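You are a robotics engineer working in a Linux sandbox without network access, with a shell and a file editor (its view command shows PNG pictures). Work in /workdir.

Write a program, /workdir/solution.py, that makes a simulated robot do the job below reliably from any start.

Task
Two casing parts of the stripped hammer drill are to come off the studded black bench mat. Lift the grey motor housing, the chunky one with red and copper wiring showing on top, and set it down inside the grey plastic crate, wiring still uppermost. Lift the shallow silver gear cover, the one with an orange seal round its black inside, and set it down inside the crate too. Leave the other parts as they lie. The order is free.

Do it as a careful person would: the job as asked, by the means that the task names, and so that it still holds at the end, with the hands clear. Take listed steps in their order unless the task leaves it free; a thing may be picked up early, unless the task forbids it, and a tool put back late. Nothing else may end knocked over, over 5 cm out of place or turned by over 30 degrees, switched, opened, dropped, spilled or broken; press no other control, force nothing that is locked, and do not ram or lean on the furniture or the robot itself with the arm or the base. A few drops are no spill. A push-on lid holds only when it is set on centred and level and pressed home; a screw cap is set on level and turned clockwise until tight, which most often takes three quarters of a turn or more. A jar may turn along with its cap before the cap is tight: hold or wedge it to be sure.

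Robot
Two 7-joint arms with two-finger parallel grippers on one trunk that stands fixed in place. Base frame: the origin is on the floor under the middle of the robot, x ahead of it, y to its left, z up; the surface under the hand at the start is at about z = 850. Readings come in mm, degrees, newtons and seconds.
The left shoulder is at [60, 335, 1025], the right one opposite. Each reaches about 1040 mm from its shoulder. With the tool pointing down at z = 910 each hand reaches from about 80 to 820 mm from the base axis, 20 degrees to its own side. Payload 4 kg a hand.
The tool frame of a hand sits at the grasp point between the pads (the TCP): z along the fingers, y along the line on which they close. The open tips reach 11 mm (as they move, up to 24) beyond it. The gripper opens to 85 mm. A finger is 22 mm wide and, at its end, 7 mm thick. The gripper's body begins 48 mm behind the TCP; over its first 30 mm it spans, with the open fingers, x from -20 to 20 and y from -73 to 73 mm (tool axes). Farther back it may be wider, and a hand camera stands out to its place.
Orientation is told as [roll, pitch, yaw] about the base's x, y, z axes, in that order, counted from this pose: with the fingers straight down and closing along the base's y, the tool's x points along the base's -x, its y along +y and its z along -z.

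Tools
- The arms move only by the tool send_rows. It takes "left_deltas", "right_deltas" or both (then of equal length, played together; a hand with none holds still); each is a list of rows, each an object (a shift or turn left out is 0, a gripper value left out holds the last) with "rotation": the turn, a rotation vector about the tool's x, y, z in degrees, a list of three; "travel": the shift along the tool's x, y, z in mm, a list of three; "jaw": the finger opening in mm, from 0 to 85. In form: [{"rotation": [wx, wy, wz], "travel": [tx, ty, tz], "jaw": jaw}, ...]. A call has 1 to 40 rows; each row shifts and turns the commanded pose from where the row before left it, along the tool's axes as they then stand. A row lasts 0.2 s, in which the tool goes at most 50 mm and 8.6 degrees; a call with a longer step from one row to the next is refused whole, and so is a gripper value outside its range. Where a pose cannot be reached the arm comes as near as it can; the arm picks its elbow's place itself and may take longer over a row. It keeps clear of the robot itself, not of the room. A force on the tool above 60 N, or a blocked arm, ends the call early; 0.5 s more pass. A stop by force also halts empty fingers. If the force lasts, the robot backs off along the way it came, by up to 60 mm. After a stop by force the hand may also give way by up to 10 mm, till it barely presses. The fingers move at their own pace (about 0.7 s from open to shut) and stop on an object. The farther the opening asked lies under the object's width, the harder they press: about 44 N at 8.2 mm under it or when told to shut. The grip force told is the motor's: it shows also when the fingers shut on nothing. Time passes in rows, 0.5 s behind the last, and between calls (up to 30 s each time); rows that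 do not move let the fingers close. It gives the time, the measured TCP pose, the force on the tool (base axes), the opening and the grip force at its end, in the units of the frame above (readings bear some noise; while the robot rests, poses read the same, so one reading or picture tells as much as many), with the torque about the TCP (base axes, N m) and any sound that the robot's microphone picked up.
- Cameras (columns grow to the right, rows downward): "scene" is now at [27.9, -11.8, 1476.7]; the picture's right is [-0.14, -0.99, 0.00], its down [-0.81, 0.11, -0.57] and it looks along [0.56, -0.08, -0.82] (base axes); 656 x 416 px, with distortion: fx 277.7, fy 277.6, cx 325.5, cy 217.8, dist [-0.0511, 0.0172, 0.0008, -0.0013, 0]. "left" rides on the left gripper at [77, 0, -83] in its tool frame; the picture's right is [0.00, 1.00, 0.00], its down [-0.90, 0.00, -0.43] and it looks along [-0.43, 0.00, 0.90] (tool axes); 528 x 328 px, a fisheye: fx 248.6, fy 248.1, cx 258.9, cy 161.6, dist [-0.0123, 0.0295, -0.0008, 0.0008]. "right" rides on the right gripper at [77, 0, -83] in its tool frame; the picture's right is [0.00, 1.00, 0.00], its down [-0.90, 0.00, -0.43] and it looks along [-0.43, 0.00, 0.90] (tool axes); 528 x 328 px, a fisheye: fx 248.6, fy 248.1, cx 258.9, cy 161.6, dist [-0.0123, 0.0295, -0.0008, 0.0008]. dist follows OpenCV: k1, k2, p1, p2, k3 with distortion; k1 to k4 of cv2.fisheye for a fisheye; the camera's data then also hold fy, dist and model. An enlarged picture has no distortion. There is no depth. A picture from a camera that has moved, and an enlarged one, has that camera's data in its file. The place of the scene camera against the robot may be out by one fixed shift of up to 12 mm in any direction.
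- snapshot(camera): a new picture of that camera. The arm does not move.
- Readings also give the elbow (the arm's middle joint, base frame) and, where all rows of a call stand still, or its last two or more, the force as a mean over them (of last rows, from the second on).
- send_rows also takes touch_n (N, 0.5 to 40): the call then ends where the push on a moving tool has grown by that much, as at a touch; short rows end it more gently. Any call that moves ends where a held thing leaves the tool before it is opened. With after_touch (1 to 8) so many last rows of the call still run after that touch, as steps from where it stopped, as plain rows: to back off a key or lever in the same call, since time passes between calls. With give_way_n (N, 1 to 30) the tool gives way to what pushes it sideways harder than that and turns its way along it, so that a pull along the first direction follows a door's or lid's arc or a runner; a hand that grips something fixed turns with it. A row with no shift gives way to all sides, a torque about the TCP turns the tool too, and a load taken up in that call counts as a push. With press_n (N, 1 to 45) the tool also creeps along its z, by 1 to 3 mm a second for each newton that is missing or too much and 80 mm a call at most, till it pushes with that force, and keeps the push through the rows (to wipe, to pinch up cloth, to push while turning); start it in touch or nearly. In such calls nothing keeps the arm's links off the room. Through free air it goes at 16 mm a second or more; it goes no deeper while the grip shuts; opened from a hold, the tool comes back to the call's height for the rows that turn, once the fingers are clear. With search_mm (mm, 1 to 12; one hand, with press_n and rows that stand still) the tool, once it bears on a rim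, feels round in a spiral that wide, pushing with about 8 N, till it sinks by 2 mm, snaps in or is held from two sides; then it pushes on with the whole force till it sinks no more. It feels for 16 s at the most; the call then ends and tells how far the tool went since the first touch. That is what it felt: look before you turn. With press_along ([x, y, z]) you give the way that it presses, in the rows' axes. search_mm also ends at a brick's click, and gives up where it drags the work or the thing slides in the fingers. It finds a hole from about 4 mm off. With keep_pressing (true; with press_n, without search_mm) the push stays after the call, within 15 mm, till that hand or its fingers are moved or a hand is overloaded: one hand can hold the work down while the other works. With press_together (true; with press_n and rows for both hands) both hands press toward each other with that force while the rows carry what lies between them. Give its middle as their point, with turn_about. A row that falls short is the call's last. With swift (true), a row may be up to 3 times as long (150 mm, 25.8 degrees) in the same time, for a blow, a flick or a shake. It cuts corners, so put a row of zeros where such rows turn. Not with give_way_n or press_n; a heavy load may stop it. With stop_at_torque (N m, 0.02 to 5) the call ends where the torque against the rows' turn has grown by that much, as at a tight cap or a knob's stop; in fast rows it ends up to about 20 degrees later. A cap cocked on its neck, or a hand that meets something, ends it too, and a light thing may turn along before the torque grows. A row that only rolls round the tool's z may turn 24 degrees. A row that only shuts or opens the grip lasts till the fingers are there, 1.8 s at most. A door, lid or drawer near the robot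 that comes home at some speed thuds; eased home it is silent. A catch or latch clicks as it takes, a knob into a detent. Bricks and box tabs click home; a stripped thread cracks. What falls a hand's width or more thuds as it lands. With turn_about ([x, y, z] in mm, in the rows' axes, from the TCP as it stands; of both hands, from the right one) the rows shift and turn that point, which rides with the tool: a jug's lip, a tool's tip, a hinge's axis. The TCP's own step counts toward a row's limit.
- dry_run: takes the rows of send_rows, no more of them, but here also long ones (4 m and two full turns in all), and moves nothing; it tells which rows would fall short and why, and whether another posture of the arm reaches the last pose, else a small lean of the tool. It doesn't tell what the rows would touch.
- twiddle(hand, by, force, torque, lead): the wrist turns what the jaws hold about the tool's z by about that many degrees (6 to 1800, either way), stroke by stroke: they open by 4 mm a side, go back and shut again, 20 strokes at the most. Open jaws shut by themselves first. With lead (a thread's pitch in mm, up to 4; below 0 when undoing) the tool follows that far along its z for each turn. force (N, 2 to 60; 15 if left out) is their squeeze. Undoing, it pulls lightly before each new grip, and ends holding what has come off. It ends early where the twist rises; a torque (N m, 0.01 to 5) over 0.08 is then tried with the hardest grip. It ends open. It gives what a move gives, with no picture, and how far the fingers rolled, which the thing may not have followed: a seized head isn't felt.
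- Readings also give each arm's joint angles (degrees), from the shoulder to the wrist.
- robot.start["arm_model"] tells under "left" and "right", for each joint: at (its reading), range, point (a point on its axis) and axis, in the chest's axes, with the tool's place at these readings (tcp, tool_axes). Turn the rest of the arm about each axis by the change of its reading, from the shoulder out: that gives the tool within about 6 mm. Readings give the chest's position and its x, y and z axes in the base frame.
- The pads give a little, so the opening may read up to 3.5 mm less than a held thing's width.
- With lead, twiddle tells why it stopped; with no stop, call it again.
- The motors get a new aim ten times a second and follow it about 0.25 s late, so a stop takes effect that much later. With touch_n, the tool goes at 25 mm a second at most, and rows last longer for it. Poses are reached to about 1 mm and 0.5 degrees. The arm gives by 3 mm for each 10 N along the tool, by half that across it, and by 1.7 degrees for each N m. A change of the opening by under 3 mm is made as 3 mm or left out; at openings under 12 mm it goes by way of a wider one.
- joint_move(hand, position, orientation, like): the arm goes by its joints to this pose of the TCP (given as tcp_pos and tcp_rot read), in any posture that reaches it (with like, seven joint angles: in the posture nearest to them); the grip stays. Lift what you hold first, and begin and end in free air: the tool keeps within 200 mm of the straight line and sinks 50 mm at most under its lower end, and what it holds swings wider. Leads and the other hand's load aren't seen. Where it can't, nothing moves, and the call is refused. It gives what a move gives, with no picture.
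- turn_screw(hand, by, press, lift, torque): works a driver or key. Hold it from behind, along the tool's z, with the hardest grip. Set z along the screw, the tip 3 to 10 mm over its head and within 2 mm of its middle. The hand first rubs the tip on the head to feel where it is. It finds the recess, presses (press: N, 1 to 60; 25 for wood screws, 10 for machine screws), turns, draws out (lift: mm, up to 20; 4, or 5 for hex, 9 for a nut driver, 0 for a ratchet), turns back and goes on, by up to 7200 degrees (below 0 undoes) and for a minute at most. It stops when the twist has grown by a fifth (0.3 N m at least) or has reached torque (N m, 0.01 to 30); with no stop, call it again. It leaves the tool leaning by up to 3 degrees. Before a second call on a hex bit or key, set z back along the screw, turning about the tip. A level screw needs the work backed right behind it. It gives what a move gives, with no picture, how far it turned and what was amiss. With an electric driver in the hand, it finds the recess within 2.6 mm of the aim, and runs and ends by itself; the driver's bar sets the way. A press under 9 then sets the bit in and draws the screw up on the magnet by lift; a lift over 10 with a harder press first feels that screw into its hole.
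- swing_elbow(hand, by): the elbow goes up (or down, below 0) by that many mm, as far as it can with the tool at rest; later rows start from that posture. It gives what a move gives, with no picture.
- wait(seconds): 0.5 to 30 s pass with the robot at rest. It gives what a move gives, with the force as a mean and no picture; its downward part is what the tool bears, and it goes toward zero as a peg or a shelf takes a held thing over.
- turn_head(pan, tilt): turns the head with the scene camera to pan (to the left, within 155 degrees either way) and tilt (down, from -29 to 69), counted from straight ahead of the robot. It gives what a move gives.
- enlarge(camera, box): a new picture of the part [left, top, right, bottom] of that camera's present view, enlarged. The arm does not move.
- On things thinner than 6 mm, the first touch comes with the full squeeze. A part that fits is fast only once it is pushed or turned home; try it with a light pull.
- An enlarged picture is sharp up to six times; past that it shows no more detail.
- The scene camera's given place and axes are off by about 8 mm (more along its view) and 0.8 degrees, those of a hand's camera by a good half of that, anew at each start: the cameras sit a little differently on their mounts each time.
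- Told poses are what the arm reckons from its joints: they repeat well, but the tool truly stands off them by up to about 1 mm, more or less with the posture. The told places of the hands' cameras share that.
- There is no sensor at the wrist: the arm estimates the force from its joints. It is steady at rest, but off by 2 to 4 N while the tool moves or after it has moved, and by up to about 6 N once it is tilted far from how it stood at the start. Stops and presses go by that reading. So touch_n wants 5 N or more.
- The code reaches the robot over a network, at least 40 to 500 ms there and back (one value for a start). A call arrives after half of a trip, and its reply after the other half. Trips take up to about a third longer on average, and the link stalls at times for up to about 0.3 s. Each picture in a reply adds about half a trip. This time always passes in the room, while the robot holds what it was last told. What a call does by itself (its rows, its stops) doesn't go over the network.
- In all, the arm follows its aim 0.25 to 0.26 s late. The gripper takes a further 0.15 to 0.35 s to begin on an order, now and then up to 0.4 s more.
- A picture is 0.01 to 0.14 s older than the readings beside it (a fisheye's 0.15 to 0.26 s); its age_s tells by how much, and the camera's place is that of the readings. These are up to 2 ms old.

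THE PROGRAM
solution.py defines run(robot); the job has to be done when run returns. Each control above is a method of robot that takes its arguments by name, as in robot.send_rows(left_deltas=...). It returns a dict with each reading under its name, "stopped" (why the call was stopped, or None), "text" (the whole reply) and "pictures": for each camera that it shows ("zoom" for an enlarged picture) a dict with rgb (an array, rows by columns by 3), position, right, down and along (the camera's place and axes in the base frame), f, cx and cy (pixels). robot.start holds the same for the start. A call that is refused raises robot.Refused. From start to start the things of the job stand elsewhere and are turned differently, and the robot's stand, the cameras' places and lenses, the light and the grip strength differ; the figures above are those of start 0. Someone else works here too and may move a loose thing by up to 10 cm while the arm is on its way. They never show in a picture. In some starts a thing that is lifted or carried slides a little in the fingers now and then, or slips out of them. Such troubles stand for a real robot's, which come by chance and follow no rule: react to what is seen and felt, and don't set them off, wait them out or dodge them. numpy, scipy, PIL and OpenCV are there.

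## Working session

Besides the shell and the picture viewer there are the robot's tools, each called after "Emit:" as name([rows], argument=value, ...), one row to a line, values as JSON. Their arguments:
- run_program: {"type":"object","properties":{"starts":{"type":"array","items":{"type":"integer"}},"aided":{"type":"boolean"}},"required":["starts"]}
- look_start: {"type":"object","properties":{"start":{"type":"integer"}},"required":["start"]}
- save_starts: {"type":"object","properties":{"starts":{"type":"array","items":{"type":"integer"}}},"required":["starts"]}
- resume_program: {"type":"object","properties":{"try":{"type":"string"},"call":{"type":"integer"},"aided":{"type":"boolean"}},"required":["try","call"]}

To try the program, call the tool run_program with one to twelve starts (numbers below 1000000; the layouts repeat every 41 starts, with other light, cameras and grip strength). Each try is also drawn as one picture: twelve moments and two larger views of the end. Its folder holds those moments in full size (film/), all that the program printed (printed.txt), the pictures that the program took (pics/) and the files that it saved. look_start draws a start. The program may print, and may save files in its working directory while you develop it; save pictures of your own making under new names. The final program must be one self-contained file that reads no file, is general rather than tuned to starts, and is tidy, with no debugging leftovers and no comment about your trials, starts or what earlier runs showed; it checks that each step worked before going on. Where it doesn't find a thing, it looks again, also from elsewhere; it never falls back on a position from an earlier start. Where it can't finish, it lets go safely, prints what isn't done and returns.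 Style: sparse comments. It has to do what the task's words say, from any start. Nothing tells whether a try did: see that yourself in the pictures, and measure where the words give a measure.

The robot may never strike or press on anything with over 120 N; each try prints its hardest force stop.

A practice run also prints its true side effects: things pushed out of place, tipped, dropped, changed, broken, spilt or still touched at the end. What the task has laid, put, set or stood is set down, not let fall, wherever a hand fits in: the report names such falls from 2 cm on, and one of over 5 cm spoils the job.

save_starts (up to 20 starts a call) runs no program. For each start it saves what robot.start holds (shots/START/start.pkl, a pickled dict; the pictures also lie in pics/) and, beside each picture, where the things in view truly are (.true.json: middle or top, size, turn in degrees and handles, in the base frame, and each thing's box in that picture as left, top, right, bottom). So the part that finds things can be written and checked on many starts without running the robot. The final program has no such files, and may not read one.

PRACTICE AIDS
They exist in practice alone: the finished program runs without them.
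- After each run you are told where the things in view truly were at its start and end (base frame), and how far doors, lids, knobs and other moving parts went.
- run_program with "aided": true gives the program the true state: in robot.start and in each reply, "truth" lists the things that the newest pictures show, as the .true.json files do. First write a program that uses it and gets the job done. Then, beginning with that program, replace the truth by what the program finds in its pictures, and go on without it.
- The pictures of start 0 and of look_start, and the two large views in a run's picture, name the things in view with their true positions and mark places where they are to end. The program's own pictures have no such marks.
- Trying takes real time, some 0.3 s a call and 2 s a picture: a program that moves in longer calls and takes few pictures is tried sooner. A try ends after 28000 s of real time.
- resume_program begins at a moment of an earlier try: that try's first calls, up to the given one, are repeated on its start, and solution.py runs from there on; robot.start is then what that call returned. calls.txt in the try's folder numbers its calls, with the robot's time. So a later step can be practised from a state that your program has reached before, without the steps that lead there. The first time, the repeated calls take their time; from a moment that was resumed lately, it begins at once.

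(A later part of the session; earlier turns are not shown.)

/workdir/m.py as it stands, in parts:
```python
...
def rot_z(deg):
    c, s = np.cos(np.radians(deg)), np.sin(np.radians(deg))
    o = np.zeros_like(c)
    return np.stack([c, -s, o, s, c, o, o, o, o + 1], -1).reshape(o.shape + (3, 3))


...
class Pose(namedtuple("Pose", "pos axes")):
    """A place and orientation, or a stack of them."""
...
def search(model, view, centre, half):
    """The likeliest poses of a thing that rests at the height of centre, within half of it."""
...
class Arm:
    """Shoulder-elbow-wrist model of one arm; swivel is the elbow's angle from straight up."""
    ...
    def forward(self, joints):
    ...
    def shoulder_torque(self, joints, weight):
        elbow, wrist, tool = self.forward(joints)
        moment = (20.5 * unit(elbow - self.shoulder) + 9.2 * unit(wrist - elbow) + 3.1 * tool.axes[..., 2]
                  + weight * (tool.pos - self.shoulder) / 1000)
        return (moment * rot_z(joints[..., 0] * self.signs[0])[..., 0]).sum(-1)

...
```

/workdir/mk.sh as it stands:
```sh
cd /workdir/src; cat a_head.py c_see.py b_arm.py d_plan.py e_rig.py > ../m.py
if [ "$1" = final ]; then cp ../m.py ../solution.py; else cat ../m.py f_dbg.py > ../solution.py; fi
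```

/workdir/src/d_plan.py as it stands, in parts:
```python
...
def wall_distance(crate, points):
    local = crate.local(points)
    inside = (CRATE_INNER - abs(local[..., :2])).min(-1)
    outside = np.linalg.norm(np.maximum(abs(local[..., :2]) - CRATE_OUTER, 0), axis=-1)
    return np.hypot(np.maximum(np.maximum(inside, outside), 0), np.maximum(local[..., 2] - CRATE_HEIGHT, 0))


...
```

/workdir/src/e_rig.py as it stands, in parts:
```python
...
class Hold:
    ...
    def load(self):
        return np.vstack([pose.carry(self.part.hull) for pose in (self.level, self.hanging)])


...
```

```bash
cd /workdir && cat src/e_rig.py src/f_dbg.py
```

```text
# ---------------------------------------------------------------- moving

class Rig:
    """The robot's controls, in terms of poses."""

    def __init__(self, robot):
        self.robot = robot
        self.now = dict(robot.start)
        self.arms = {hand: Arm(robot.start, hand) for hand in OUTWARD}
        self.camera_offsets = {}

    def call(self, control, **arguments):
        try:
            reply = getattr(self.robot, control)(**arguments)
        except self.robot.Refused as why:
            raise Trouble(f"{control} was refused: {why}") from None
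        self.now.update(reply)
        return reply

    def tool(self, hand):
        axes = Rotation.from_euler("xyz", self.now[f"{hand}_tcp_rot"], degrees=True).as_matrix()
        return Pose(np.array(self.now[f"{hand}_tcp_pos"]), axes @ FINGERS_DOWN)

    def joints(self, hand):
        return np.array(self.now[f"{hand}_joint angles"])

    def opening(self, hand):
        return self.now[f"{hand}_grip_width"]

    def view(self, camera):
        picture = self.call("snapshot", camera=camera)["pictures"][camera]
        if camera == "scene":
            return View(picture)
        return View(picture, self.camera_offsets.get(camera, (0, 0, 0)), self.tool(camera), self.opening(camera))

    def try_line(self, hand, *goals, step=20.0, **options):
        """Straight moves through the goals; gives the reason of an early stop, or None."""
        rows, at = [], self.tool(hand)
        for goal in goals:
            shift = goal.pos - at.pos
            turn = Rotation.from_matrix(at.axes.T @ goal.axes).as_rotvec(degrees=True)
            count = int(max(np.linalg.norm(shift) / step, np.linalg.norm(turn) / 6)) + 1
            for i in range(count):
                axes = at.axes @ rot_vec(turn * i / count)
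                rows.append({"travel": (shift @ axes / count).tolist(), "rotation": (turn / count).tolist()})
            at = goal
        for i in range(0, len(rows), 40):
            stopped = self.call("send_rows", **{f"{hand}_deltas": rows[i:i + 40]}, **options)["stopped"]
            if stopped:
                return stopped
        return None

    def line(self, hand, *goals, step=20.0):
        stopped = self.try_line(hand, *goals, step=step)
        if stopped:
            raise Trouble(stopped)

    def jaws(self, hand, opening):
        self.call("send_rows", **{f"{hand}_deltas": [{"jaw": float(opening)}]})

    def swing(self, hand, joints):
        tool = self.arms[hand].forward(joints)[2]
        angles = Rotation.from_matrix(tool.axes @ FINGERS_DOWN).as_euler("xyz", degrees=True)
        stopped = self.call("joint_move", hand=hand, position=tool.pos.tolist(),
                            orientation=angles.tolist(), like=joints.tolist())["stopped"]
        if stopped:
            raise Trouble(stopped)

    def stance(self, hand, outward, radius, height, tilt):
        """A tool pose given round the shoulder."""
        azimuth = float(outward * OUTWARD[hand])
        return Pose(self.arms[hand].shoulder + rot_z(azimuth) @ [radius, 0, height], leaning(azimuth, tilt))


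# ---------------------------------------------------------------- the job

PARKED, READY = (62, 480, 190, 15.0), (-15, 450, 200, 15.0)
LOOKOUTS = [(-15, 620, 95, 50.0), (-35, 600, 95, 45.0), (-45, 430, 170, 20.0), (0, 560, 120, 45.0)]


class Hold:
    """A part taken with the tool at home: as it was gripped (level), and as it hangs now."""

    def __init__(self, part, grip, home, pose):
        self.part, self.grip, self.home = part, grip, home
        self.level = self.hanging = home.inverse().then(pose)

    @property
    def load(self):
        return np.vstack([pose.carry(self.part.hull) for pose in (self.level, self.hanging)])


class Job:
    def __init__(self, robot):
        self.rig = Rig(robot)
        self.hand = self.hold = self.crate = self.crate_from_head = self.patches = None
        self.last_seen, self.in_crate = {}, {}
        self.dice = np.random.default_rng(0)

    # ---- getting about

    def use(self, hand):
        """Park the arm in use and bring this one, if any, round to the front."""
        rig = self.rig
        if hand == self.hand:
            return
        if self.hand:
            self.travel(rig.stance(self.hand, *READY))
            rig.swing(self.hand, rig.arms[self.hand].inverse(rig.stance(self.hand, *PARKED)))
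        self.hand = hand
        if hand:
            rig.swing(hand, rig.arms[hand].inverse(rig.stance(hand, *READY)))

    def travel(self, goal, swivel=None):
        rig, arm = self.rig, self.rig.arms[self.hand]
        if swivel is None:
            swivel = arm.best_posture([goal], self.crate)[0]
        for joints in plan_route(arm, rig.joints(self.hand), goal, swivel, self.crate,
                                 rig.opening(self.hand), self.hold):
            rig.swing(self.hand, joints)

    def withdraw(self):
        """Raise the empty hand clear of the part, the clutter and the crate's walls."""
        rig, arm = self.rig, self.rig.arms[self.hand]
        tool = rig.tool(self.hand)
        inside = (abs(self.crate.local(tool.pos)[:2]) < CRATE_OUTER).all()
        height = MAT_Z + CRATE_HEIGHT + 50 if inside else max(CLUTTER_Z + 25, min(tool.pos[2] + 30, CLUTTER_Z + 70))
        if tool.pos[2] < height:
            clear = within_reach(arm, tool.shifted(28 * UP), 2)
            rig.line(self.hand, clear, within_reach(arm, tool.shifted(max(height - tool.pos[2], 40) * UP), 20))

    # ---- looking

    def survey(self):
        rig = self.rig
        for hand, arm in rig.arms.items():
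            rig.line(hand, rig.tool(hand).shifted(max(1200 - rig.tool(hand).pos[2], 1) * UP), step=40)
            rig.swing(hand, arm.inverse(rig.stance(hand, *PARKED)))
        for pan, tilt in ((-8, 52), (-30, 56), (20, 56), (-15, 62)):
            rig.call("turn_head", pan=pan, tilt=tilt)
            view = rig.view("scene")
            self.crate_from_head = recognise(CRATE_MODEL, view, np.array([500, 0, MAT_Z]), 560)
            if self.crate_from_head is None:
                continue
            self.patches = bare_patches(view)
            self.crate = on_mat(self.crate_from_head)
            seen = recognise(CRATE_MODEL, self.view_crate(), self.crate.pos, 130)
            if seen is not None:
                self.crate = on_mat(seen)
                return
            self.use(None)
        raise Trouble("the crate was not found")

    def view_crate(self):
        self.use("left" if self.crate.pos[1] > 0 else "right")
        azimuth = bearing(self.crate.pos - self.rig.arms[self.hand].shoulder)
        self.travel(Pose(self.crate.pos + rot_z(azimuth) @ [20, 0, 370], leaning(azimuth, 20.0)))
        return self.rig.view(self.hand)

    def crate_has_moved(self):
        """Look at the crate again, and follow it if it has been moved."""
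        view, before = self.rig.view("scene"), self.crate_from_head
        kept, now = refine(CRATE_MODEL, view, before, RESTING)
        if kept < 0.6:
            match, pose = max((refine(CRATE_MODEL, view, guess, RESTING)
                               for guess in search(CRATE_MODEL, view, before.pos, 130)), key=lambda fit: fit[0])
            if match > kept + 0.1:
                kept, now = match, pose
        now = Pose(now.pos, rot_z(before.yaw + wrap(2 * (now.yaw - before.yaw)) / 2))
        if kept < 0.4 or apart(before, now, 200) < 10:
            return False
        self.crate, self.crate_from_head = on_mat(now.then(before.inverse()).then(self.crate)), now
        return True

    def see(self, part, expected):
        """The part's resting pose near the expected one, by the hand's camera as it stands, or None."""
        pose = recognise(part.model, self.rig.view(self.hand), expected.pos, 140, expected)
        if pose is not None:
            self.last_seen[part.name] = self.resting(pose)
        return pose

    def lies_in_crate(self, pose):
        return (abs(self.crate.local(pose.pos)[:2]) < CRATE_INNER).all()

    def resting(self, pose):
        return on_mat(pose).shifted(CRATE_FLOOR * self.lies_in_crate(pose) * UP)

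    def find(self, part, side):
        """Where the part stands: look where it was last seen, then all over the bench and in the crate."""
        if part.name in self.last_seen and self.see(part, self.last_seen[part.name]) is not None:
            return self.last_seen[part.name]
        hands = sorted(OUTWARD, key=lambda hand: hand != side)
        for hand, lookout in [(hand, lookout) for hand in hands for lookout in LOOKOUTS] + [(None, None)]:
            if hand:
                self.use(hand)
                self.travel(self.rig.stance(hand, *lookout))
            view = self.rig.view(hand) if hand else self.view_crate()
            ahead = view.eye.pos + view.eye.axes[:, 2] * (MAT_Z - view.eye.pos[2]) / view.eye.axes[2, 2]
            pose = recognise(part.model, view, ahead, 330)
            if pose is not None:
                self.last_seen[part.name] = self.resting(pose)
                return self.last_seen[part.name]
        raise Lost(f"the {part.name} is nowhere to be seen upright")

    def calibrate(self, part):
        """Find the hand camera's true place from three looks at the part with the wrist rolled."""
        rig, hover = self.rig, self.rig.tool(self.hand)
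        rows, sums = [], []
        for roll in (-45.0, 45.0, 0.0):
            rig.line(self.hand, Pose(hover.pos, hover.axes @ rot_z(roll)))
            view, expected = rig.view(self.hand), self.last_seen[part.name]
            pose = recognise(part.model, view, expected.pos, 140, expected)
            if pose is not None:
                self.last_seen[part.name] = self.resting(pose)
                rows.append(np.hstack([-view.eye.axes, np.eye(3)[:, :2]]))
                sums.append(pose.pos - MAT_Z * UP)
        if len(rows) == 3:
            rows, sums = np.vstack(rows), np.concatenate(sums)
            solved = np.linalg.lstsq(rows, sums, rcond=None)[0]
            if abs(rows @ solved - sums).max() < 2:
                rig.camera_offsets[self.hand] = solved[:3]

    # ---- taking a part

    def spot_in_crate(self, arm, hold):
        rests = crate_places(self.crate)
        outlines = rests.then(hold.level.inverse()).carry(hold.load)
        others = [pose.carry(hull) for name, (pose, hull) in self.in_crate.items() if name != hold.part.name]
        room = crate_room(self.crate, outlines, others[0] if others else None)
        return plan_spot(arm, hold, rests, room, MAT_Z + CRATE_HEIGHT + 35, self.crate)

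    def spot_on_mat(self, arm, hold):
        """A bare place near the crate where either hand can take the part from above."""
        places, room = self.patches
        room = np.minimum(room, wall_distance(self.crate, places) - 25) - 100
        usable = (room > 2) & (places[:, 0] > 290) & (abs(places[:, 1]) < 300) & ~np.array(
            [self.lies_in_crate(Pose(place, None)) for place in places])
        yaws = np.arange(0.0, 360, 10)
        rests = Pose(np.repeat(places[usable], len(yaws), 0), rot_z(np.tile(yaws, usable.sum())))
        liking = -0.04 * np.linalg.norm(rests.pos - self.crate.pos, axis=1)
        return plan_spot(arm, hold, rests, np.repeat(room[usable], len(yaws)), CLUTTER_Z + 10, self.crate, liking)

    def choose_pick(self, part, pose, hands, doubt):
        """The pick that is easiest to make and then to bring into the crate; doubt lets chance vary it."""
        rated = []
        for hand in hands:
            picks = plan_picks(self.rig.arms[hand], part, pose, self.crate)
            picks.sort(key=lambda pick: doubt * self.dice.random() - pick.score)
            for pick in picks[:1]:
                grip = pick.grip._replace(skew=0)
                hold = Hold(part, grip, pose.then(grip_pose(grip, pick.tilt, grip.width, grip.floor)), pose)
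                room = self.spot_in_crate(pick.arm, hold).margin if len(hands) > 1 else 0
                rated.append((pick.score + np.clip(room, 0, 25) + 5 * (hand == self.hand)
                              + doubt * self.dice.random(), pick))
        if not rated:
            raise Trouble(f"the {part.name} is out of reach")
        return max(rated, key=lambda r: r[0])[1]

    def approach(self, part, doubt):
        """Bring the open fingers right over the grip, following the part if it is moved meanwhile."""
        rig, hands = self.rig, list(OUTWARD)
        for _ in range(5):
            pose = self.last_seen[part.name]
            pick = self.choose_pick(part, pose, hands, doubt)
            grip, hand = pick.grip, pick.arm.name
            over = grip_pose(grip, pick.tilt, grip.opening, grip.floor + 28)
            self.use(hand)
            self.travel(backed_off(pose.then(over), 85), pick.swivel)
            rig.jaws(hand, grip.opening)
            if hand not in rig.camera_offsets:
                self.calibrate(part)
            for close in (False, True, True):
                if self.see(part, self.last_seen[part.name]) is None:
                    break
                before, pose = pose, self.last_seen[part.name]
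                if hand not in rig.camera_offsets or apart(before, pose, 70) > (8 if close else 25):
                    break
                if close and apart(pose.then(over), rig.tool(hand), 30) < 2.5:
                    return pick, pose
                rig.line(hand, pose.then(over), step=12)
            self.withdraw()
            self.find(part, hand)
        raise Trouble(f"the hand could not be brought over the {part.name}")

    def grasp(self, part, pick, pose):
        """Feel down to the depth of the grip and shut the fingers there."""
        rig, hand, grip = self.rig, self.hand, pick.grip

        def at(opening, height):
            return pose.then(grip_pose(grip, pick.tilt, opening, height))

        rig.line(hand, at(grip.opening, grip.floor + 22))
        for _ in range(2):
            rig.try_line(hand, at(grip.opening, grip.floor - 14), step=2, touch_n=6)
            depth = pose.inverse().then(rig.tool(hand)).carry(finger_corner(grip.opening)[None])[0, 2]
            if depth < grip.floor + 3.5:
                break
        if abs(depth - grip.floor) > 4.5:
            raise Trouble(f"the fingers did not seat on the {part.name}")
        rig.line(hand, at(grip.width, depth + (1.5 if grip.skew else -3)))
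        rig.jaws(hand, 0)

    def check_hold(self):
        """See how the part hangs now; gives how far it has sunk in the fingers."""
        rig, hold = self.rig, self.hold
        view = rig.view(self.hand)
        match, pose = refine(hold.part.model, view, view.tool.then(hold.hanging), HELD)
        hanging = view.tool.inverse().then(pose)
        if match > 0.6 * hold.part.model.least_match and apart(hanging, hold.level, 0) < 45:
            hold.hanging = hanging
        if not self.holds():
            raise Trouble(f"the {hold.part.name} slipped out of the fingers")
        return (view.tool.then(hold.level).pos - view.tool.then(hold.hanging).pos)[2]

    def holds(self):
        return (self.hold is not None and self.rig.now[f"{self.hand}_grip_force"] > 8
                and self.rig.opening(self.hand) > 0.4 * self.hold.grip.width)

    def take(self, part, doubt):
        """Grip the part, after turning it on the spot if need be, and hold it; gives the pick."""
        rig = self.rig
        for _ in range(4):
            pick, pose = self.approach(part, doubt)
            grip = pick.grip
            self.grasp(part, pick, pose)
            if not grip.skew:
                break
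            pivot = Pose(np.array([*grip.middle, 0]), np.eye(3))
            turn = pivot.then(Pose(np.zeros(3), rot_z(float(grip.skew)))).then(pivot.inverse())
            self.last_seen[part.name] = pose.then(turn)
            rig.jaws(self.hand, grip.width + 12)
            self.withdraw()
            self.find(part, self.hand)
        else:
            raise Trouble(f"the {part.name} would not turn")
        if abs(rig.opening(self.hand) - grip.width) > 3 or self.see(part, pose) is None:
            raise Trouble(f"the fingers did not shut well on the {part.name}")
        self.hold = Hold(part, grip, rig.tool(self.hand), self.last_seen[part.name])
        return pick

    # ---- putting it down

    def set_down(self, tool):
        """Lower the part till the surface bears it, and let go."""
        rig, hand, hold = self.rig, self.hand, self.hold
        rig.line(hand, within_reach(rig.arms[hand], tool.shifted(40 * UP), 2), step=15)
        for _ in range(2):
            rig.try_line(hand, tool, tool.shifted(-20 * UP), step=4, touch_n=hold.part.weight + 5)
            if not self.holds():
                raise Trouble(f"the {hold.part.name} slipped out of the fingers")
            if rig.tool(hand).pos[2] < tool.pos[2] + 20:
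                break
            rig.line(hand, rig.tool(hand).shifted(10 * UP))
        else:
            rig.line(hand, raised(rig.tool(hand), hold.load, MAT_Z + CRATE_HEIGHT + 35))
            raise Trouble(f"something is in the way of the {hold.part.name}")
        self.last_seen[hold.part.name] = self.resting(rig.tool(hand).then(hold.level))
        rig.jaws(hand, hold.grip.opening)
        self.hold = None
        self.withdraw()

    def deliver(self, pick, fussy):
        """Carry the held part into the crate; set it down for a new grip where this one will not do."""
        rig, hand, hold, arm = self.rig, self.hand, self.hold, pick.arm
        spot, halfway = self.spot_in_crate(arm, hold), self.spot_on_mat(arm, hold)
        beside_crate = wall_distance(self.crate, hold.home.pos) < 160
        height = MAT_Z + CRATE_HEIGHT + 20 if beside_crate else CLUTTER_Z + 20
        rig.line(hand, within_reach(arm, hold.home.shifted(40 * UP), 2),
                 within_reach(arm, raised(hold.home, hold.load, height), 15), step=12)
        if self.check_hold() > hold.part.sag and fussy:
            return self.set_down(hold.home)
        heavy = hold.part.weight > 5
        if (heavy or spot.margin < 14) and halfway.margin > 4 and apart(halfway.tool, hold.home, 0) > 250:
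            self.travel(halfway.above, halfway.swivel)
            if self.check_hold() > hold.part.sag or spot.margin < 14 or pick.tilt > 30:
                return self.set_down(halfway.tool)
        for _ in range(3):
            if spot.margin < 4:
                raise Trouble(f"there is no room for the {hold.part.name} in the crate")
            self.travel(spot.above, spot.swivel)
            self.check_hold()
            if not self.crate_has_moved():
                break
            spot = self.spot_in_crate(arm, hold)
        return self.set_down(spot.tool)

    def let_go(self):
        """After trouble: put back what is still held, and get the hand clear."""
        rig, hand, hold = self.rig, self.hand, self.hold
        if self.holds():
            try:
                if np.linalg.norm((rig.tool(hand).pos - hold.home.pos)[:2]) > 80:
                    self.travel(within_reach(rig.arms[hand], raised(hold.home, hold.load, CLUTTER_Z + 10), 15))
                return self.set_down(hold.home)
            except Trouble:
                if self.holds():
                    rig.try_line(hand, raised(rig.tool(hand), hold.load, MAT_Z - 30), step=4,
                                 touch_n=hold.part.weight + 5)
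        if hold is not None:
            self.last_seen[hold.part.name] = self.resting(rig.tool(hand).then(hold.level))
        self.hold = None
        if hand:
            rig.jaws(hand, min(max(rig.opening(hand) + 10, 22), 85))
            self.withdraw()

    def move_to_crate(self, part, side):
        failures = 0
        for attempt in range(12):
            try:
                pose = self.find(part, side)
                if self.lies_in_crate(pose):
                    self.in_crate[part.name] = self.crate.inverse().then(pose), part.hull
                    return
                self.deliver(self.take(part, 4 * max(failures - 1, 0)), fussy=attempt < 3)
            except Trouble as why:
                print(f"{part.name}: {why}")
                failures += 1
                self.let_go()

    def check_crate(self, parts):
        """The parts that are not seen standing in the crate."""
        view = self.view_crate()
        floor = self.crate.pos + CRATE_FLOOR * UP
        poses = [recognise(part.model, view, floor, 200, self.last_seen.get(part.name)) for part in parts]
        return [part for part, pose in zip(parts, poses) if pose is None or not self.lies_in_crate(pose)]


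def run(robot):
    job = Job(robot)
    undone = [COVER, HOUSING]
    try:
        job.survey()
        for _ in range(2):
            for part in undone:
                try:
                    job.move_to_crate(part, "right" if part is COVER else "left")
                except Lost as why:
                    print(why)
            undone = job.check_crate([COVER, HOUSING])
            if not undone:
                break
        job.use(None)
    except Trouble as why:
        print(why)
    for part in undone:
        print(f"Not done: the {part.name} was not seen standing in the crate.")
    if not undone:
        print("The gear cover and the motor housing stand in the crate.")


import pickle as _pk
TRUTH={};PICS=[];LOG=open('log.txt','w');_N=('motor housing','gear cover','finished-work crate')
def _r(v,k=1): return np.round(np.asarray(v,float),k).tolist()
def _log(*a): print(*a,file=LOG,flush=True)
def _tp(n):
    t=TRUTH.get(n)
    return t and Pose(np.array([*t['centre'][:2],t['foot_top_z'][0]],float),rot_z(float(t['yaw'])))
_call=Rig.call
def _c(rig,control,**a):
    try: r=_call(rig,control,**a)
    except Trouble as e: _log('REFUSED',control,a.get('position'),a.get('like'),e);raise
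    for t in r.get('truth') or []: TRUTH[t['name']]=t
    h=a.get('hand') or ('left' if 'left_deltas' in a else 'right' if 'right_deltas' in a else None);n=rig.now
    snd=[l for l in r['text'].split('\n') if 'sound' in l or 'heard' in l]
    if h: _log(n['time_s'],control,h,n[h+'_tcp_pos'],n[h+'_tcp_rot'],'F',n[h+'_force'],'w',n[h+'_grip_width'],n[h+'_grip_force'],'q',np.round(n[h+'_joint angles']).astype(int).tolist(),(r['stopped'] or '')[:90],snd or '')
    for c,p in (r.get('pictures') or {}).items():
        if control=='snapshot':
            _log(n['time_s'],'pic',len(PICS),c,[(k[:5],TRUTH[k]['centre'],TRUTH[k]['yaw'],TRUTH[k]['tilt']) for k in _N if k in TRUTH])
            PICS.append((c,c,p,{k:v for k,v in n.items() if k not in('pictures','truth','text','arm_model')},{k:TRUTH.get(k) for k in _N},dict(rig.camera_offsets)))
    return r
Rig.call=_c
_refine=refine;_FITS=[]
def refine(model,view,pose,free):
    m,p=_refine(model,view,pose,free);_FITS.append(round(m,2))
    if len(free)==6: _log('   held',round(m,2),_r(p.pos),'tilt',_r(p.tilt))
    if len(free)==3: _log('   rest',round(m,2),_r(p.pos),_r(p.yaw))
    return m,p
_rec=recognise
def recognise(model,view,centre,half,expected=None):
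    _FITS.clear();p=_rec(model,view,centre,half,expected)
    n={id(COVER_MODEL):_N[1],id(HOUSING_MODEL):_N[0],id(CRATE_MODEL):_N[2]}[id(model)];t=_tp(n)
    _log('   saw',n[:5],_FITS,p and (_r(p.pos),_r(p.yaw)),p and t and ('err',_r(p.pos-t.pos),_r(wrap(p.yaw-t.yaw))))
    return p
def _wrap(name,show):
    f=getattr(Job,name)
    def g(self,*a):
        r=f(self,*a);_log('  ',name,show(self,r));return r
    setattr(Job,name,g)
_wrap('choose_pick',lambda j,p:(p.arm.name,p.grip.along,'skew',p.grip.skew,'tilt',float(p.tilt),'sw',float(p.swivel),_r(p.score)))
for _n in('spot_in_crate','spot_on_mat'): _wrap(_n,lambda j,s:(s.tool and _r(s.tool.pos,0),s.tool and _r(bearing(s.tool.axes[:,2]),0),float(s.swivel),_r(s.margin)))
_wrap('check_hold',lambda j,r:_r(r));_wrap('crate_has_moved',lambda j,r:r);_wrap('calibrate',lambda j,r:{k:_r(v) for k,v in j.rig.camera_offsets.items()})
_run=run
def run(robot):
    for t in robot.start.get('truth') or []: TRUTH[t['name']]=t
    try: _run(robot)
    finally: _pk.dump(PICS,open('pics.pkl','wb'))
```

```bash
cd /workdir && sh mk.sh && ls runs | tail -30 && cat lg.py && python lg.py 026_start8 0 260 2>&1 | cut -c1-220 | head -120
```

```text
022_start0
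022_start13
022_start24
022_start45
022_start47
022_start8
023_start0
023_start13
023_start45
023_start47
024_start13
024_start2
024_start24
024_start45
024_start47
024_start8
025_start0
025_start3
026_start0
026_start13
026_start2
026_start24
026_start8
027_start13
028_start13
029_start13
030_start13
031_start13
031_start2
031_start3
import sys,re
# compact log: lg.py run t0 t1 [mode]
d,t0,t1=sys.argv[1],float(sys.argv[2]),float(sys.argv[3]);mode=sys.argv[4] if len(sys.argv)>4 else ''
t=0
for l in open(f'runs/{d}/log.txt'):
    m=re.match(r'([\d.]+) ',l)
    if m: t=float(m[1])
    if not t0<=t<=t1: continue
    l=l.rstrip()
    if ' pic ' in l:
        if 'p' not in mode: continue
        l=re.sub(r", \('finis.*",'',l)
    if l.startswith('   rest'): continue
    if 's' in mode and not re.search(r'choose|check_hold|held|stopped|REFUSED|spot_',l): continue
    if 'q' not in mode: l=re.sub(r'q \[.*?\]','',l)
    l=l.replace('send_rows','rows').replace('joint_move','jm').replace('the force on the tool changed by as much as was asked','TOUCH').replace(', ',',')
    l=re.sub(r'(\d{2,})\.\d(?=[,\]])',r'\1',l);l=re.sub(r'\((left|right) hand\)','',l);l=re.sub(r'; the( comm.*?)?(?=\[|$)','',l)
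    print(l[:175])
1.6 rows left [458,586,1199] [0.1,-0.1,-0.1] F [-1.4,1.8,-1.8] w 85.1 0.0 
9.4 jm left [285,753,1215] [0.0,14,-118] F [-1.3,-1.0,-1.3] w 85.1 0.0 
10.9 rows right [486,-352,1200] [-0.4,0.0,0.1] F [-1.5,-1.0,-1.5] w 85.1 0.1 
19.6 jm right [285,-753,1215] [-0.3,14,117] F [-0.2,-0.5,-2.0] w 85.1 0.1 
   saw finis [0.86,0.86,0.62,0.69,0.59,0.62] ([381,-301,845],92.8) ('err',[5.0,0.9,-4.5],0.8)
30.5 jm right [494,-213,1224] [0.2,15,-164] F [0.2,-1.2,-1.1] w 85.1 0.1 
32.3 jm right [400,-299,1220] [-0.2,19,-174] F [0.9,-0.3,-0.1] w 85.1 0.0 
   saw finis [0.88,0.8,0.79,0.7,0.61,0.74] ([376,-304,854],-87.2) ('err',[0.7,-2.7,4.2],-179.2)
40.8 jm right [658,-169,1119] [0.2,50,-164] F [-0.5,-1.2,-2.1] w 85.1 0.1 
   saw gear  [0.63,0.32,0.32,0.63,0.27,0.63] ([919,-99,860],71.3) ('err',[-8.4,-2.8,10],1.3)
   spot_in_crate ([380,-384,903],-101,0.0,29.2)
   spot_in_crate ([380,-386,905],-101,0.0,29.2)
   choose_pick ('right',236,'skew',35,'tilt',36,'sw',0.0,-21.9)
54.5 jm right [842,-107,988] [0.0,35,162] F [-0.5,-0.6,-1.7] w 85.1 0.2 
55.9 rows right [842,-107,989] [0.0,36,162] F [-0.2,-0.6,-1.1] w 27.2 0.1 
58.2 rows right [842,-106,989] [27,24,-146] F [-1.3,-1.1,-1.3] w 27.2 0.1 
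   saw gear  [0.73] ([925,-97,855],70.5) ('err',[-2.6,-0.0,5.3],0.5)
63.1 rows right [843,-107,988] [-27,24,111] F [0.2,0.2,-2.1] w 27.2 0.1 
   saw gear  [0.68] ([921,-100,855],71.1) ('err',[-7.0,-3.2,5.3],1.1)
66.3 rows right [842,-107,989] [0.0,36,162] F [-0.4,-0.9,-1.9] w 27.2 0.0 
   saw gear  [0.74] ([923,-98,856],70.7) ('err',[-4.2,-1.9,6.0],0.7)
   calibrate {'right': [-1.7,0.6,5.9]}
   saw gear  [0.73] ([924,-97,850],70.8) ('err',[-3.2,-0.8,0.5],0.8)
70.1 rows right [895,-120,920] [0.0,36,161] F [-0.6,0.2,-0.7] w 27.2 0.1 
   saw gear  [0.04,0.72,0.29,0.72,0.28,0.21,0.28,0.04] ([960,-71,848],72.0) ('err',[-23,-15,-1.3],0.0)
80.1 rows right [868,-130,974] [0.0,36,161] F [0.9,-1.3,-1.9] w 27.2 0.0 
   saw gear  [0.11,0.69,0.3,0.69,0.26,0.22,0.18] ([979,-56,850],73.2) ('err',[-4.4,-0.7,0.6],1.2)
   spot_in_crate ([365,-210,903],101,0.0,23.3)
   choose_pick ('right',-2,'skew',-35,'tilt',46,'sw',0.0,-70.1)
92.3 jm right [879,-98,1016] [0.1,40,-170] F [-1.3,-1.1,-2.2] w 27.2 0.2 
95.8 jm right [888,-63,976] [-0.4,45,-144] F [-0.6,-0.4,-0.4] w 27.2 0.0 
97.0 rows right [888,-63,976] [-0.4,45,-144] F [-0.8,-1.8,-0.6] w 48.5 0.0 
   saw gear  [0.7] ([980,-56,849],73.3) ('err',[-3.1,-0.1,-0.5],1.3)
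101.2 rows right [930,-29,935] [0.1,46,-143] F [-0.7,-2.3,-1.8] w 48.5 0.0  stopped in row 8 : the arm was blocked (upper arm on something outside); the c
102.4 rows right [930,-29,935] [0.1,46,-143] F [-0.2,-2.2,-1.8] w 58.3 0.1 
103.8 rows right [915,-33,974] [0.1,46,-143] F [-0.2,-0.7,-1.4] w 58.3 0.1 
   saw gear  [0.75] ([981,-55,851],73.2) ('err',[-2.3,0.3,1.4],1.2)
   spot_in_crate ([365,-210,903],101,0.0,23.3)
   choose_pick ('right',-2,'skew',-35,'tilt',46,'sw',0.0,-71.1)
107.5 jm right [889,-61,976] [0.1,46,-143] F [-1.1,-1.1,-1.4] w 58.3 0.0 
108.8 rows right [890,-61,976] [-0.2,46,-144] F [-0.7,-2.0,-1.2] w 48.5 0.0 
   saw gear  [0.7] ([981,-56,849],73.3) ('err',[-2.9,-0.5,-0.6],1.3)
112.0 rows right [935,-29,922] [-0.1,45,-143] F [0.0,-1.5,-0.4] w 48.5 0.1  stopped in row 7 : the arm was blocked (upper arm on something outside); the c
113.3 rows right [935,-29,922] [-0.1,45,-143] F [0.0,-1.5,-0.4] w 58.3 0.0 
114.8 rows right [913,-34,974] [-0.1,46,-143] F [0.7,-1.5,-1.5] w 58.3 0.1 
   saw gear  [0.75] ([981,-56,849],73.2) ('err',[-2.8,-0.4,-0.6],1.2)
   spot_in_crate ([365,-211,902],101,0.0,23.3)
   choose_pick ('right',-2,'skew',-35,'tilt',52,'sw',0.0,-71.9)
118.8 jm right [883,-66,968] [0.0,52,-143] F [0.1,-1.9,-0.6] w 58.3 0.1 
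120.0 rows right [883,-66,968] [0.0,52,-143] F [0.1,-2.0,-0.5] w 48.5 0.1 
   saw gear  [0.68] ([980,-55,849],73.4) ('err',[-3.1,0.1,-0.9],1.4)
123.1 rows right [938,-26,916] [0.0,51,-143] F [-0.2,-1.7,-1.8] w 48.5 0.0 
   saw gear  [0.74] ([981,-55,848],73.3) ('err',[-2.2,0.3,-1.4],1.3)
125.0 rows right [939,-27,911] [0.0,52,-143] F [-0.7,-1.3,-1.2] w 48.5 0.0 
129.3 rows right [939,-25,885] [0.2,52,-143] F [-0.3,-2.0,-0.1] w 48.5 0.4  stopped in row 18 : TOUCH
130.2 rows right [935,-27,889] [0.0,52,-143] F [-0.5,-1.3,-2.4] w 48.5 0.1 
132.1 rows right [936,-26,893] [0.1,52,-143] F [-1.2,-1.0,0.5] w 22.0 25.0 
133.4 rows right [936,-27,888] [-0.5,52,-144] F [-0.3,-1.7,-0.9] w 30.4 0.1 
135.3 rows right [935,-27,974] [-0.4,52,-144] F [0.4,-1.1,-1.2] w 30.4 0.1 
   saw gear  [0.8] ([972,-61,850],57.2) ('err',[-1.3,-0.9,0.0],1.2)
   spot_in_crate ([365,-210,904],101,0.0,23.3)
   choose_pick ('right',-2,'skew',-35,'tilt',44,'sw',0.0,-68.7)
139.7 jm right [910,-35,977] [0.1,47,-151] F [-0.8,-0.5,-2.1] w 30.4 0.1 
141.5 jm right [884,-41,979] [-0.1,44,-159] F [-0.2,-1.7,-0.2] w 30.4 0.0 
142.8 rows right [884,-41,979] [-0.1,44,-159] F [-0.3,-1.8,-0.6] w 48.5 0.1 
   saw gear  [0.7] ([971,-61,849],57.4) ('err',[-2.4,-0.7,-0.2],1.4)
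146.1 rows right [940,-22,926] [0.5,44,-159] F [0.4,-2.1,-1.5] w 48.5 0.1 
   saw gear  [0.76] ([972,-61,848],57.4) ('err',[-1.5,-0.9,-1.4],1.4)
148.0 rows right [940,-22,923] [0.3,44,-159] F [-0.7,-0.8,-1.3] w 48.5 0.1  stopped in row 1 : the arm was blocked (upper arm on something outside); the c
149.3 rows right [940,-22,923] [0.3,44,-159] F [-0.5,-0.9,-1.7] w 58.3 0.0 
150.8 rows right [919,-29,974] [0.3,44,-159] F [0.1,-2.4,-1.3] w 58.3 0.0 
   saw gear  [0.75] ([972,-62,850],57.3) ('err',[-2.0,-1.2,0.2],1.3)
   spot_in_crate ([365,-210,904],101,0.0,23.3)
   choose_pick ('right',-2,'skew',-35,'tilt',44,'sw',0.0,-68.4)
154.6 jm right [884,-42,979] [-0.1,44,-159] F [0.2,-1.2,-0.7] w 58.3 0.1 
155.8 rows right [884,-42,978] [-0.1,44,-159] F [0.4,-0.9,-0.4] w 48.5 0.0 
   saw gear  [0.7] ([971,-61,849],57.4) ('err',[-2.4,-0.9,-0.1],1.4)
159.0 rows right [939,-21,924] [0.0,44,-159] F [0.1,-2.4,-2.2] w 48.5 0.1 
   saw gear  [0.76] ([972,-62,847],57.4) ('err',[-1.1,-1.4,-2.6],1.4)
161.8 rows right [934,-22,932] [0.0,44,-159] F [0.2,-1.5,-1.8] w 48.5 0.1  stopped in row 1 : the arm was blocked (upper arm on something outside); the c
163.1 rows right [934,-23,933] [0.0,44,-159] F [0.8,-0.5,-0.7] w 58.3 0.1 
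164.6 rows right [917,-29,975] [0.0,44,-159] F [0.0,-1.5,-1.5] w 58.3 0.0 
   saw gear  [0.75] ([972,-61,849],57.4) ('err',[-1.8,-0.8,-0.1],1.4)
   spot_in_crate ([375,-210,903],101,0.0,22.7)
   choose_pick ('right',-2,'skew',-35,'tilt',50,'sw',0.0,-69.1)
168.7 jm right [878,-44,971] [-0.1,49,-159] F [0.3,-2.1,-1.7] w 58.3 0.0 
169.9 rows right [878,-44,972] [0.0,49,-159] F [0.9,-2.4,-1.9] w 48.5 0.2 
   saw gear  [0.69] ([971,-61,849],57.5) ('err',[-2.6,-0.6,-0.3],1.5)
173.1 rows right [937,-21,916] [0.4,50,-158] F [0.1,-1.3,-1.1] w 48.5 0.0 
   saw gear  [0.74] ([972,-61,849],57.5) ('err',[-1.5,-0.9,-0.8],1.5)
175.0 rows right [939,-21,910] [-0.7,50,-160] F [-0.1,-1.1,-1.2] w 48.5 0.0 
179.2 rows right [939,-21,886] [0.4,50,-159] F [0.1,-0.9,0.2] w 48.5 0.5  stopped in row 18 : TOUCH
180.1 rows right [936,-22,889] [-0.1,49,-159] F [-0.5,-1.3,-2.1] w 48.5 0.1 
181.8 rows right [937,-22,893] [0.2,50,-159] F [0.1,-1.2,-0.3] w 21.7 24.4 
183.1 rows right [937,-22,889] [-0.2,49,-159] F [-0.3,-1.0,-0.7] w 30.0 0.1 
184.7 rows right [936,-23,975] [-0.2,49,-159] F [0.0,-1.8,-1.1] w 30.0 0.1 
   saw gear  [0.81] ([960,-66,847],38.4) ('err',[-1.2,-0.4,-2.8],0.4)
   spot_in_crate ([365,-211,902],101,0.0,23.3)
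   choose_pick ('right',-2,'skew',-35,'tilt',52,'sw',0.0,-74.6)
189.2 jm right [906,-22,1012] [-0.2,50,-169] F [0.9,-1.5,-2.7] w 30.0 0.0 
191.8 jm right [875,-19,968] [0.2,51,-178] F [0.0,-0.5,-0.8] w 30.0 0.0 
193.3 rows right [875,-19,968] [0.3,52,-178] F [0.2,0.1,-1.9] w 48.1 0.1 
   saw gear  [0.68] ([959,-65,851],38.8) ('err',[-2.8,0.6,1.0],0.8)
196.3 rows right [940,-17,917] [-0.4,52,-178] F [0.5,-1.2,-2.2] w 48.1 0.1 
   saw gear  [0.75] ([959,-65,849],38.9) ('err',[-2.1,0.4,-0.8],0.9)
198.2 rows right [941,-16,911] [0.3,52,-177] F [0.1,-1.9,-2.6] w 48.1 0.0 
202.1 rows right [941,-17,886] [0.6,52,-177] F [0.3,-0.6,-0.3] w 48.1 0.0  stopped in row 16 : TOUCH
202.9 rows right [938,-17,890] [-0.4,51,-178] F [-0.7,-0.7,-1.0] w 48.1 0.1 
204.4 rows right [939,-17,894] [-0.4,52,-178] F [0.8,-1.5,1.8] w 22.0 24.9 
205.8 rows right [939,-17,889] [-0.5,51,-178] F [0.6,-1.5,-2.0] w 30.0 0.1 
207.7 rows right [933,-19,975] [-0.5,51,-178] F [0.8,-1.0,-2.3] w 30.0 0.0 
   saw gear  [0.79] ([950,-67,851],24.0) ('err',[-2.0,0.0,1.6],1.0)
   spot_in_crate ([397,-406,902],-89,0.0,21.0)
   spot_in_crate ([380,-228,904],89,0.0,18.9)
   choose_pick ('right',56,'skew',-35,'tilt',46,'sw',0.0,-33.4)
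214.3 jm right [902,-69,1015] [-0.1,49,-156] F [0.0,-0.2,-1.5] w 30.0 0.0 
217.4 jm right [867,-117,978] [0.1,46,-134] F [0.1,-1.2,-1.1] w 30.0 0.0 
218.7 rows right [867,-117,978] [0.1,46,-134] F [0.1,-1.2,-1.1] w 27.2 0.0 
   saw gear  [0.7] ([949,-67,848],24.0) ('err',[-2.6,-0.1,-2.0],1.0)
221.8 rows right [910,-74,918] [0.1,46,-134] F [-0.5,-2.0,-0.3] w 27.2 0.0 
```

```bash
cd /workdir && python lg.py 026_start8 95 180 q | grep -E "blocked|TOUCH|w 48" | cut -c1-200; grep -n "blocked" runs/026_start8/log.txt | cut -c1-250; cat runs/026_start8/printed.txt; ls runs/026_start8 runs/026_start8/film; python - <<'E'
import pickle,numpy as np,m
s=pickle.load(open('shots/8/start.pkl','rb'))
a=m.Arm(s,'right');print(a.shoulder,a.upper,a.fore,a.hand)
import re
crate=m.Pose(np.array([375.5,-301.5,850]),m.rot_z(92.0))
for l in open('runs/026_start8/log.txt'):
    if re.match(r'[\d.]+ (send|joint)',l) and 97<float(l.split()[0])<210:
        q=np.array(eval(re.search(r'q (\[.*?\])',l)[1]),float)
        e,w,t=a.forward(q)
        pts=np.array([a.shoulder+k*(e-a.shoulder) for k in np.linspace(0,1,60)]+[e+k*(w-e) for k in np.linspace(0,1,60)])
        d=m.wall_distance(crate,pts)
        print(l.split()[0],q,'elbow',e.round(),'minwall',d.min().round(1),d.argmin(),'torque',a.shoulder_torque(q,0).round(1),'blocked' in l)
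E
```

```text
97.0 rows right [888,-63,976] [-0.4,45,-144] F [-0.8,-1.8,-0.6] w 48.5 0.0 q [11,58,-3,44,-25,39,39]
101.2 rows right [930,-29,935] [0.1,46,-143] F [-0.7,-2.3,-1.8] w 48.5 0.0 q [14,71,0,22,-23,46,33] stopped in row 8 : the arm was blocked (upper arm on something outside); th
108.8 rows right [890,-61,976] [-0.2,46,-144] F [-0.7,-2.0,-1.2] w 48.5 0.0 q [12,58,0,43,-28,40,40]
112.0 rows right [935,-29,922] [-0.1,45,-143] F [0.0,-1.5,-0.4] w 48.5 0.1 q [14,73,3,20,-26,47,33] stopped in row 7 : the arm was blocked (upper arm on something outside); th
120.0 rows right [883,-66,968] [0.0,52,-143] F [0.1,-2.0,-0.5] w 48.5 0.1 q [10,55,-1,56,-45,28,58]
123.1 rows right [938,-26,916] [0.0,51,-143] F [-0.2,-1.7,-1.8] w 48.5 0.0 q [14,69,5,34,-42,34,48]
125.0 rows right [939,-27,911] [0.0,52,-143] F [-0.7,-1.3,-1.2] w 48.5 0.0 q [14,70,5,34,-42,34,48]
129.3 rows right [939,-25,885] [0.2,52,-143] F [-0.3,-2.0,-0.1] w 48.5 0.4 q [14,71,3,34,-42,31,50] stopped in row 18 : TOUCH
130.2 rows right [935,-27,889] [0.0,52,-143] F [-0.5,-1.3,-2.4] w 48.5 0.1 q [14,70,2,36,-42,30,51]
142.8 rows right [884,-41,979] [-0.1,44,-159] F [-0.3,-1.8,-0.6] w 48.5 0.1 q [19,56,0,44,-2,35,2]
146.1 rows right [940,-22,926] [0.5,44,-159] F [0.4,-2.1,-1.5] w 48.5 0.1 q [19,73,1,18,-2,45,2]
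148.0 rows right [940,-22,923] [0.3,44,-159] F [-0.7,-0.8,-1.3] w 48.5 0.1 q [19,73,1,18,-2,44,3] stopped in row 1 : the arm was blocked (upper arm on something outside); the 
155.8 rows right [884,-42,978] [-0.1,44,-159] F [0.4,-0.9,-0.4] w 48.5 0.0 q [19,56,0,45,-2,35,3]
159.0 rows right [939,-21,924] [0.0,44,-159] F [0.1,-2.4,-2.2] w 48.5 0.1 q [19,73,1,18,-2,45,2]
161.8 rows right [934,-22,932] [0.0,44,-159] F [0.2,-1.5,-1.8] w 48.5 0.1 q [19,71,1,21,-2,44,2] stopped in row 1 : the arm was blocked (upper arm on something outside); the c
169.9 rows right [878,-44,972] [0.0,49,-159] F [0.9,-2.4,-1.9] w 48.5 0.2 q [18,53,-1,57,-2,20,3]
173.1 rows right [937,-21,916] [0.4,50,-158] F [0.1,-1.3,-1.1] w 48.5 0.0 q [19,67,-1,37,-2,26,4]
175.0 rows right [939,-21,910] [-0.7,50,-160] F [-0.1,-1.1,-1.2] w 48.5 0.0 q [19,68,-1,36,-2,27,3]
179.2 rows right [939,-21,886] [0.4,50,-159] F [0.1,-0.9,0.2] w 48.5 0.5 q [19,69,-1,37,-2,23,4] stopped in row 18 : TOUCH
44:101.2 send_rows right [930.9, -29.9, 935.1] [0.1, 46.2, -143.4] F [-0.7, -2.3, -1.8] w 48.5 0.0 q [14, 71, 0, 22, -23, 46, 33] stopped in row 8 (right hand): the arm was blocked (upper arm on something outside); the c 
55:112.0 send_rows right [935.0, -29.8, 922.5] [-0.1, 45.9, -143.9] F [0.0, -1.5, -0.4] w 48.5 0.1 q [14, 73, 3, 20, -26, 47, 33] stopped in row 7 (right hand): the arm was blocked (upper arm on something outside); the c 
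87:148.0 send_rows right [940.5, -22.3, 923.7] [0.3, 44.5, -159.3] F [-0.7, -0.8, -1.3] w 48.5 0.1 q [19, 73, 1, 18, -2, 44, 3] stopped in row 1 (right hand): the arm was blocked (upper arm on something outside); the c 
101:161.8 send_rows right [934.7, -22.9, 932.9] [0.0, 44.3, -159.8] F [0.2, -1.5, -1.8] w 48.5 0.1 q [19, 71, 1, 21, -2, 44, 2] stopped in row 1 (right hand): the arm was blocked (upper arm on something outside); the c 
gear cover: stopped in row 8 (right hand): the arm was blocked (upper arm on something outside); the commanded pose is now the measured one
gear cover: stopped in row 7 (right hand): the arm was blocked (upper arm on something outside); the commanded pose is now the measured one
gear cover: stopped in row 1 (right hand): the arm was blocked (upper arm on something outside); the commanded pose is now the measured one
gear cover: stopped in row 1 (right hand): the arm was blocked (upper arm on something outside); the commanded pose is now the measured one
gear cover: the gear cover would not turn
The gear cover and the motor housing stand in the crate.
runs/026_start8:
calls.txt
film
film.png
log.txt
pics
pics.pkl
printed.txt
solution.py

runs/026_start8/film:
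00_0s.png
01_21s.png
02_63s.png
03_92s.png
04_120s.png
05_148s.png
06_185s.png
07_219s.png
08_278s.png
09_335s.png
10_417s.png
11_457s.png
[  60.  -329.9 1024.9] 420.83827059810045 314.4054388842534 309.5051695852591
101.2 [ 14.  71.   0.  22. -23.  46.  33.] elbow [ 446. -234. 1162.] minwall 59.9 22 torque 30.6 True
102.4 [ 14.  71.   0.  22. -23.  46.  33.] elbow [ 446. -234. 1162.] minwall 59.9 22 torque 30.6 False
103.8 [ 14.  65.   0.  28. -23.  46.  33.] elbow [ 430. -238. 1203.] minwall 76.0 21 torque 29.8 False
107.5 [ 11.  58.  -1.  43. -28.  39.  41.] elbow [ 410. -262. 1248.] minwall 93.1 20 torque 28.4 False
108.8 [ 12.  58.   0.  43. -28.  40.  40.] elbow [ 409. -256. 1248.] minwall 93.3 20 torque 28.4 False
112.0 [ 14.  73.   3.  20. -26.  47.  33.] elbow [ 450. -233. 1148.] minwall 54.4 22 torque 30.8 True
113.3 [ 14.  73.   3.  20. -26.  47.  33.] elbow [ 450. -233. 1148.] minwall 54.4 22 torque 30.8 False
114.8 [ 14.  64.   2.  29. -26.  46.  33.] elbow [ 427. -238. 1209.] minwall 78.6 21 torque 29.7 False
118.8 [ 10.  55.  -1.  56. -45.  28.  58.] elbow [ 399. -270. 1266.] minwall 100.0 19 torque 27.6 False
120.0 [ 10.  55.  -1.  56. -45.  28.  58.] elbow [ 399. -270. 1266.] minwall 100.0 19 torque 27.6 False
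123.1 [ 14.  69.   5.  34. -42.  34.  48.] elbow [ 441. -235. 1176.] minwall 65.3 22 torque 30.3 False
125.0 [ 14.  70.   5.  34. -42.  34.  48.] elbow [ 444. -234. 1169.] minwall 62.6 22 torque 30.4 False
129.3 [ 14.  71.   3.  34. -42.  31.  50.] elbow [ 446. -234. 1162.] minwall 59.9 22 torque 30.5 False
130.2 [ 14.  70.   2.  36. -42.  30.  51.] elbow [ 444. -234. 1169.] minwall 62.6 22 torque 30.4 False
132.1 [ 14.  70.   2.  36. -42.  30.  52.] elbow [ 444. -234. 1169.] minwall 62.6 22 torque 30.4 False
133.4 [ 14.  70.   3.  36. -42.  30.  51.] elbow [ 444. -234. 1169.] minwall 62.6 22 torque 30.4 False
135.3 [ 15.  66.   8.  30. -38.  40.  41.] elbow [ 431. -230. 1196.] minwall 73.6 21 torque 30.1 False
139.7 [ 16.  60.  -1.  39. -15.  34.  21.] elbow [ 410. -229. 1235.] minwall 89.3 20 torque 29.1 False
141.5 [19. 56.  0. 44. -2. 35.  2.] elbow [ 390. -216. 1260.] minwall 99.9 19 torque 28.2 False
142.8 [19. 56.  0. 44. -2. 35.  2.] elbow [ 390. -216. 1260.] minwall 99.9 19 torque 28.2 False
146.1 [19. 73.  1. 18. -2. 45.  2.] elbow [ 441. -199. 1148.] minwall 55.3 23 torque 31.0 False
148.0 [19. 73.  1. 18. -2. 44.  3.] elbow [ 441. -199. 1148.] minwall 55.3 23 torque 31.0 True
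149.3 [19. 73.  1. 18. -2. 44.  3.] elbow [ 441. -199. 1148.] minwall 55.3 23 torque 31.0 False
150.8 [19. 64.  1. 28. -2. 43.  3.] elbow [ 418. -207. 1209.] minwall 79.9 21 torque 29.8 False
154.6 [19. 56.  0. 45. -2. 35.  3.] elbow [ 390. -216. 1260.] minwall 99.9 19 torque 28.2 False
155.8 [19. 56.  0. 45. -2. 35.  3.] elbow [ 390. -216. 1260.] minwall 99.9 19 torque 28.2 False
159.0 [19. 73.  1. 18. -2. 45.  2.] elbow [ 441. -199. 1148.] minwall 55.3 23 torque 31.0 False
161.8 [19. 71.  1. 21. -2. 44.  2.] elbow [ 436. -200. 1162.] minwall 61.0 23 torque 30.7 True
163.1 [19. 70.  1. 22. -2. 44.  2.] elbow [ 434. -201. 1169.] minwall 63.8 22 torque 30.6 False
164.6 [19. 64.  1. 28. -2. 43.  2.] elbow [ 418. -207. 1209.] minwall 79.9 21 torque 29.8 False
168.7 [18. 53. -1. 57. -2. 20.  3.] elbow [ 380. -226. 1278.] minwall 106.5 18 torque 27.4 False
169.9 [18. 53. -1. 57. -2. 20.  3.] elbow [ 380. -226. 1278.] minwall 106.5 18 torque 27.4 False
173.1 [19. 67. -1. 37. -2. 26.  4.] elbow [ 426. -204. 1189.] minwall 72.0 22 torque 30.2 False
175.0 [19. 68. -1. 36. -2. 27.  3.] elbow [ 429. -203. 1183.] minwall 69.2 22 torque 30.3 False
179.2 [19. 69. -1. 37. -2. 23.  4.] elbow [ 431. -202. 1176.] minwall 66.5 22 torque 30.4 False
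180.1 [18. 69. -1. 38. -2. 24.  4.] elbow [ 434. -208. 1176.] minwall 66.2 22 torque 30.3 False
181.8 [18. 68. -1. 38. -2. 24.  4.] elbow [ 431. -209. 1183.] minwall 69.0 22 torque 30.2 False
183.1 [18. 69. -1. 37. -2. 24.  4.] elbow [ 434. -208. 1176.] minwall 66.2 22 torque 30.4 False
184.7 [18. 64. -1. 31. -2. 35.  3.] elbow [ 420. -213. 1209.] minwall 79.6 21 torque 30.0 False
189.2 [ 23.  57.   0.  41.  16.  33. -22.] elbow [ 385. -192. 1254.] minwall 99.0 20 torque 28.7 False
191.8 [ 28.  56.   1.  52.  42.  30. -55.] elbow [ 368. -166. 1260.] minwall 103.8 20 torque 27.9 False
193.3 [ 29.  56.   2.  52.  42.  30. -56.] elbow [ 365. -161. 1260.] minwall 104.3 20 torque 27.9 False
196.3 [ 25.  71.  -4.  30.  38.  36. -46.] elbow [ 421. -162. 1162.] minwall 62.9 23 torque 30.6 False
198.2 [ 25.  71.  -4.  30.  39.  35. -45.] elbow [ 421. -162. 1162.] minwall 62.9 23 torque 30.7 False
202.1 [ 25.  72.  -2.  31.  39.  32. -48.] elbow [ 423. -161. 1155.] minwall 60.0 23 torque 30.7 False
202.9 [ 25.  72.  -2.  32.  39.  32. -48.] elbow [ 423. -161. 1155.] minwall 60.0 23 torque 30.7 False
204.4 [ 25.  72.  -2.  32.  39.  32. -48.] elbow [ 423. -161. 1155.] minwall 60.0 23 torque 30.7 False
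205.8 [ 25.  72.  -3.  32.  39.  33. -47.] elbow [ 423. -161. 1155.] minwall 60.0 23 torque 30.6 False
207.7 [ 24.  67.  -6.  28.  36.  41. -40.] elbow [ 414. -172. 1189.] minwall 73.7 22 torque 30.3 False
```

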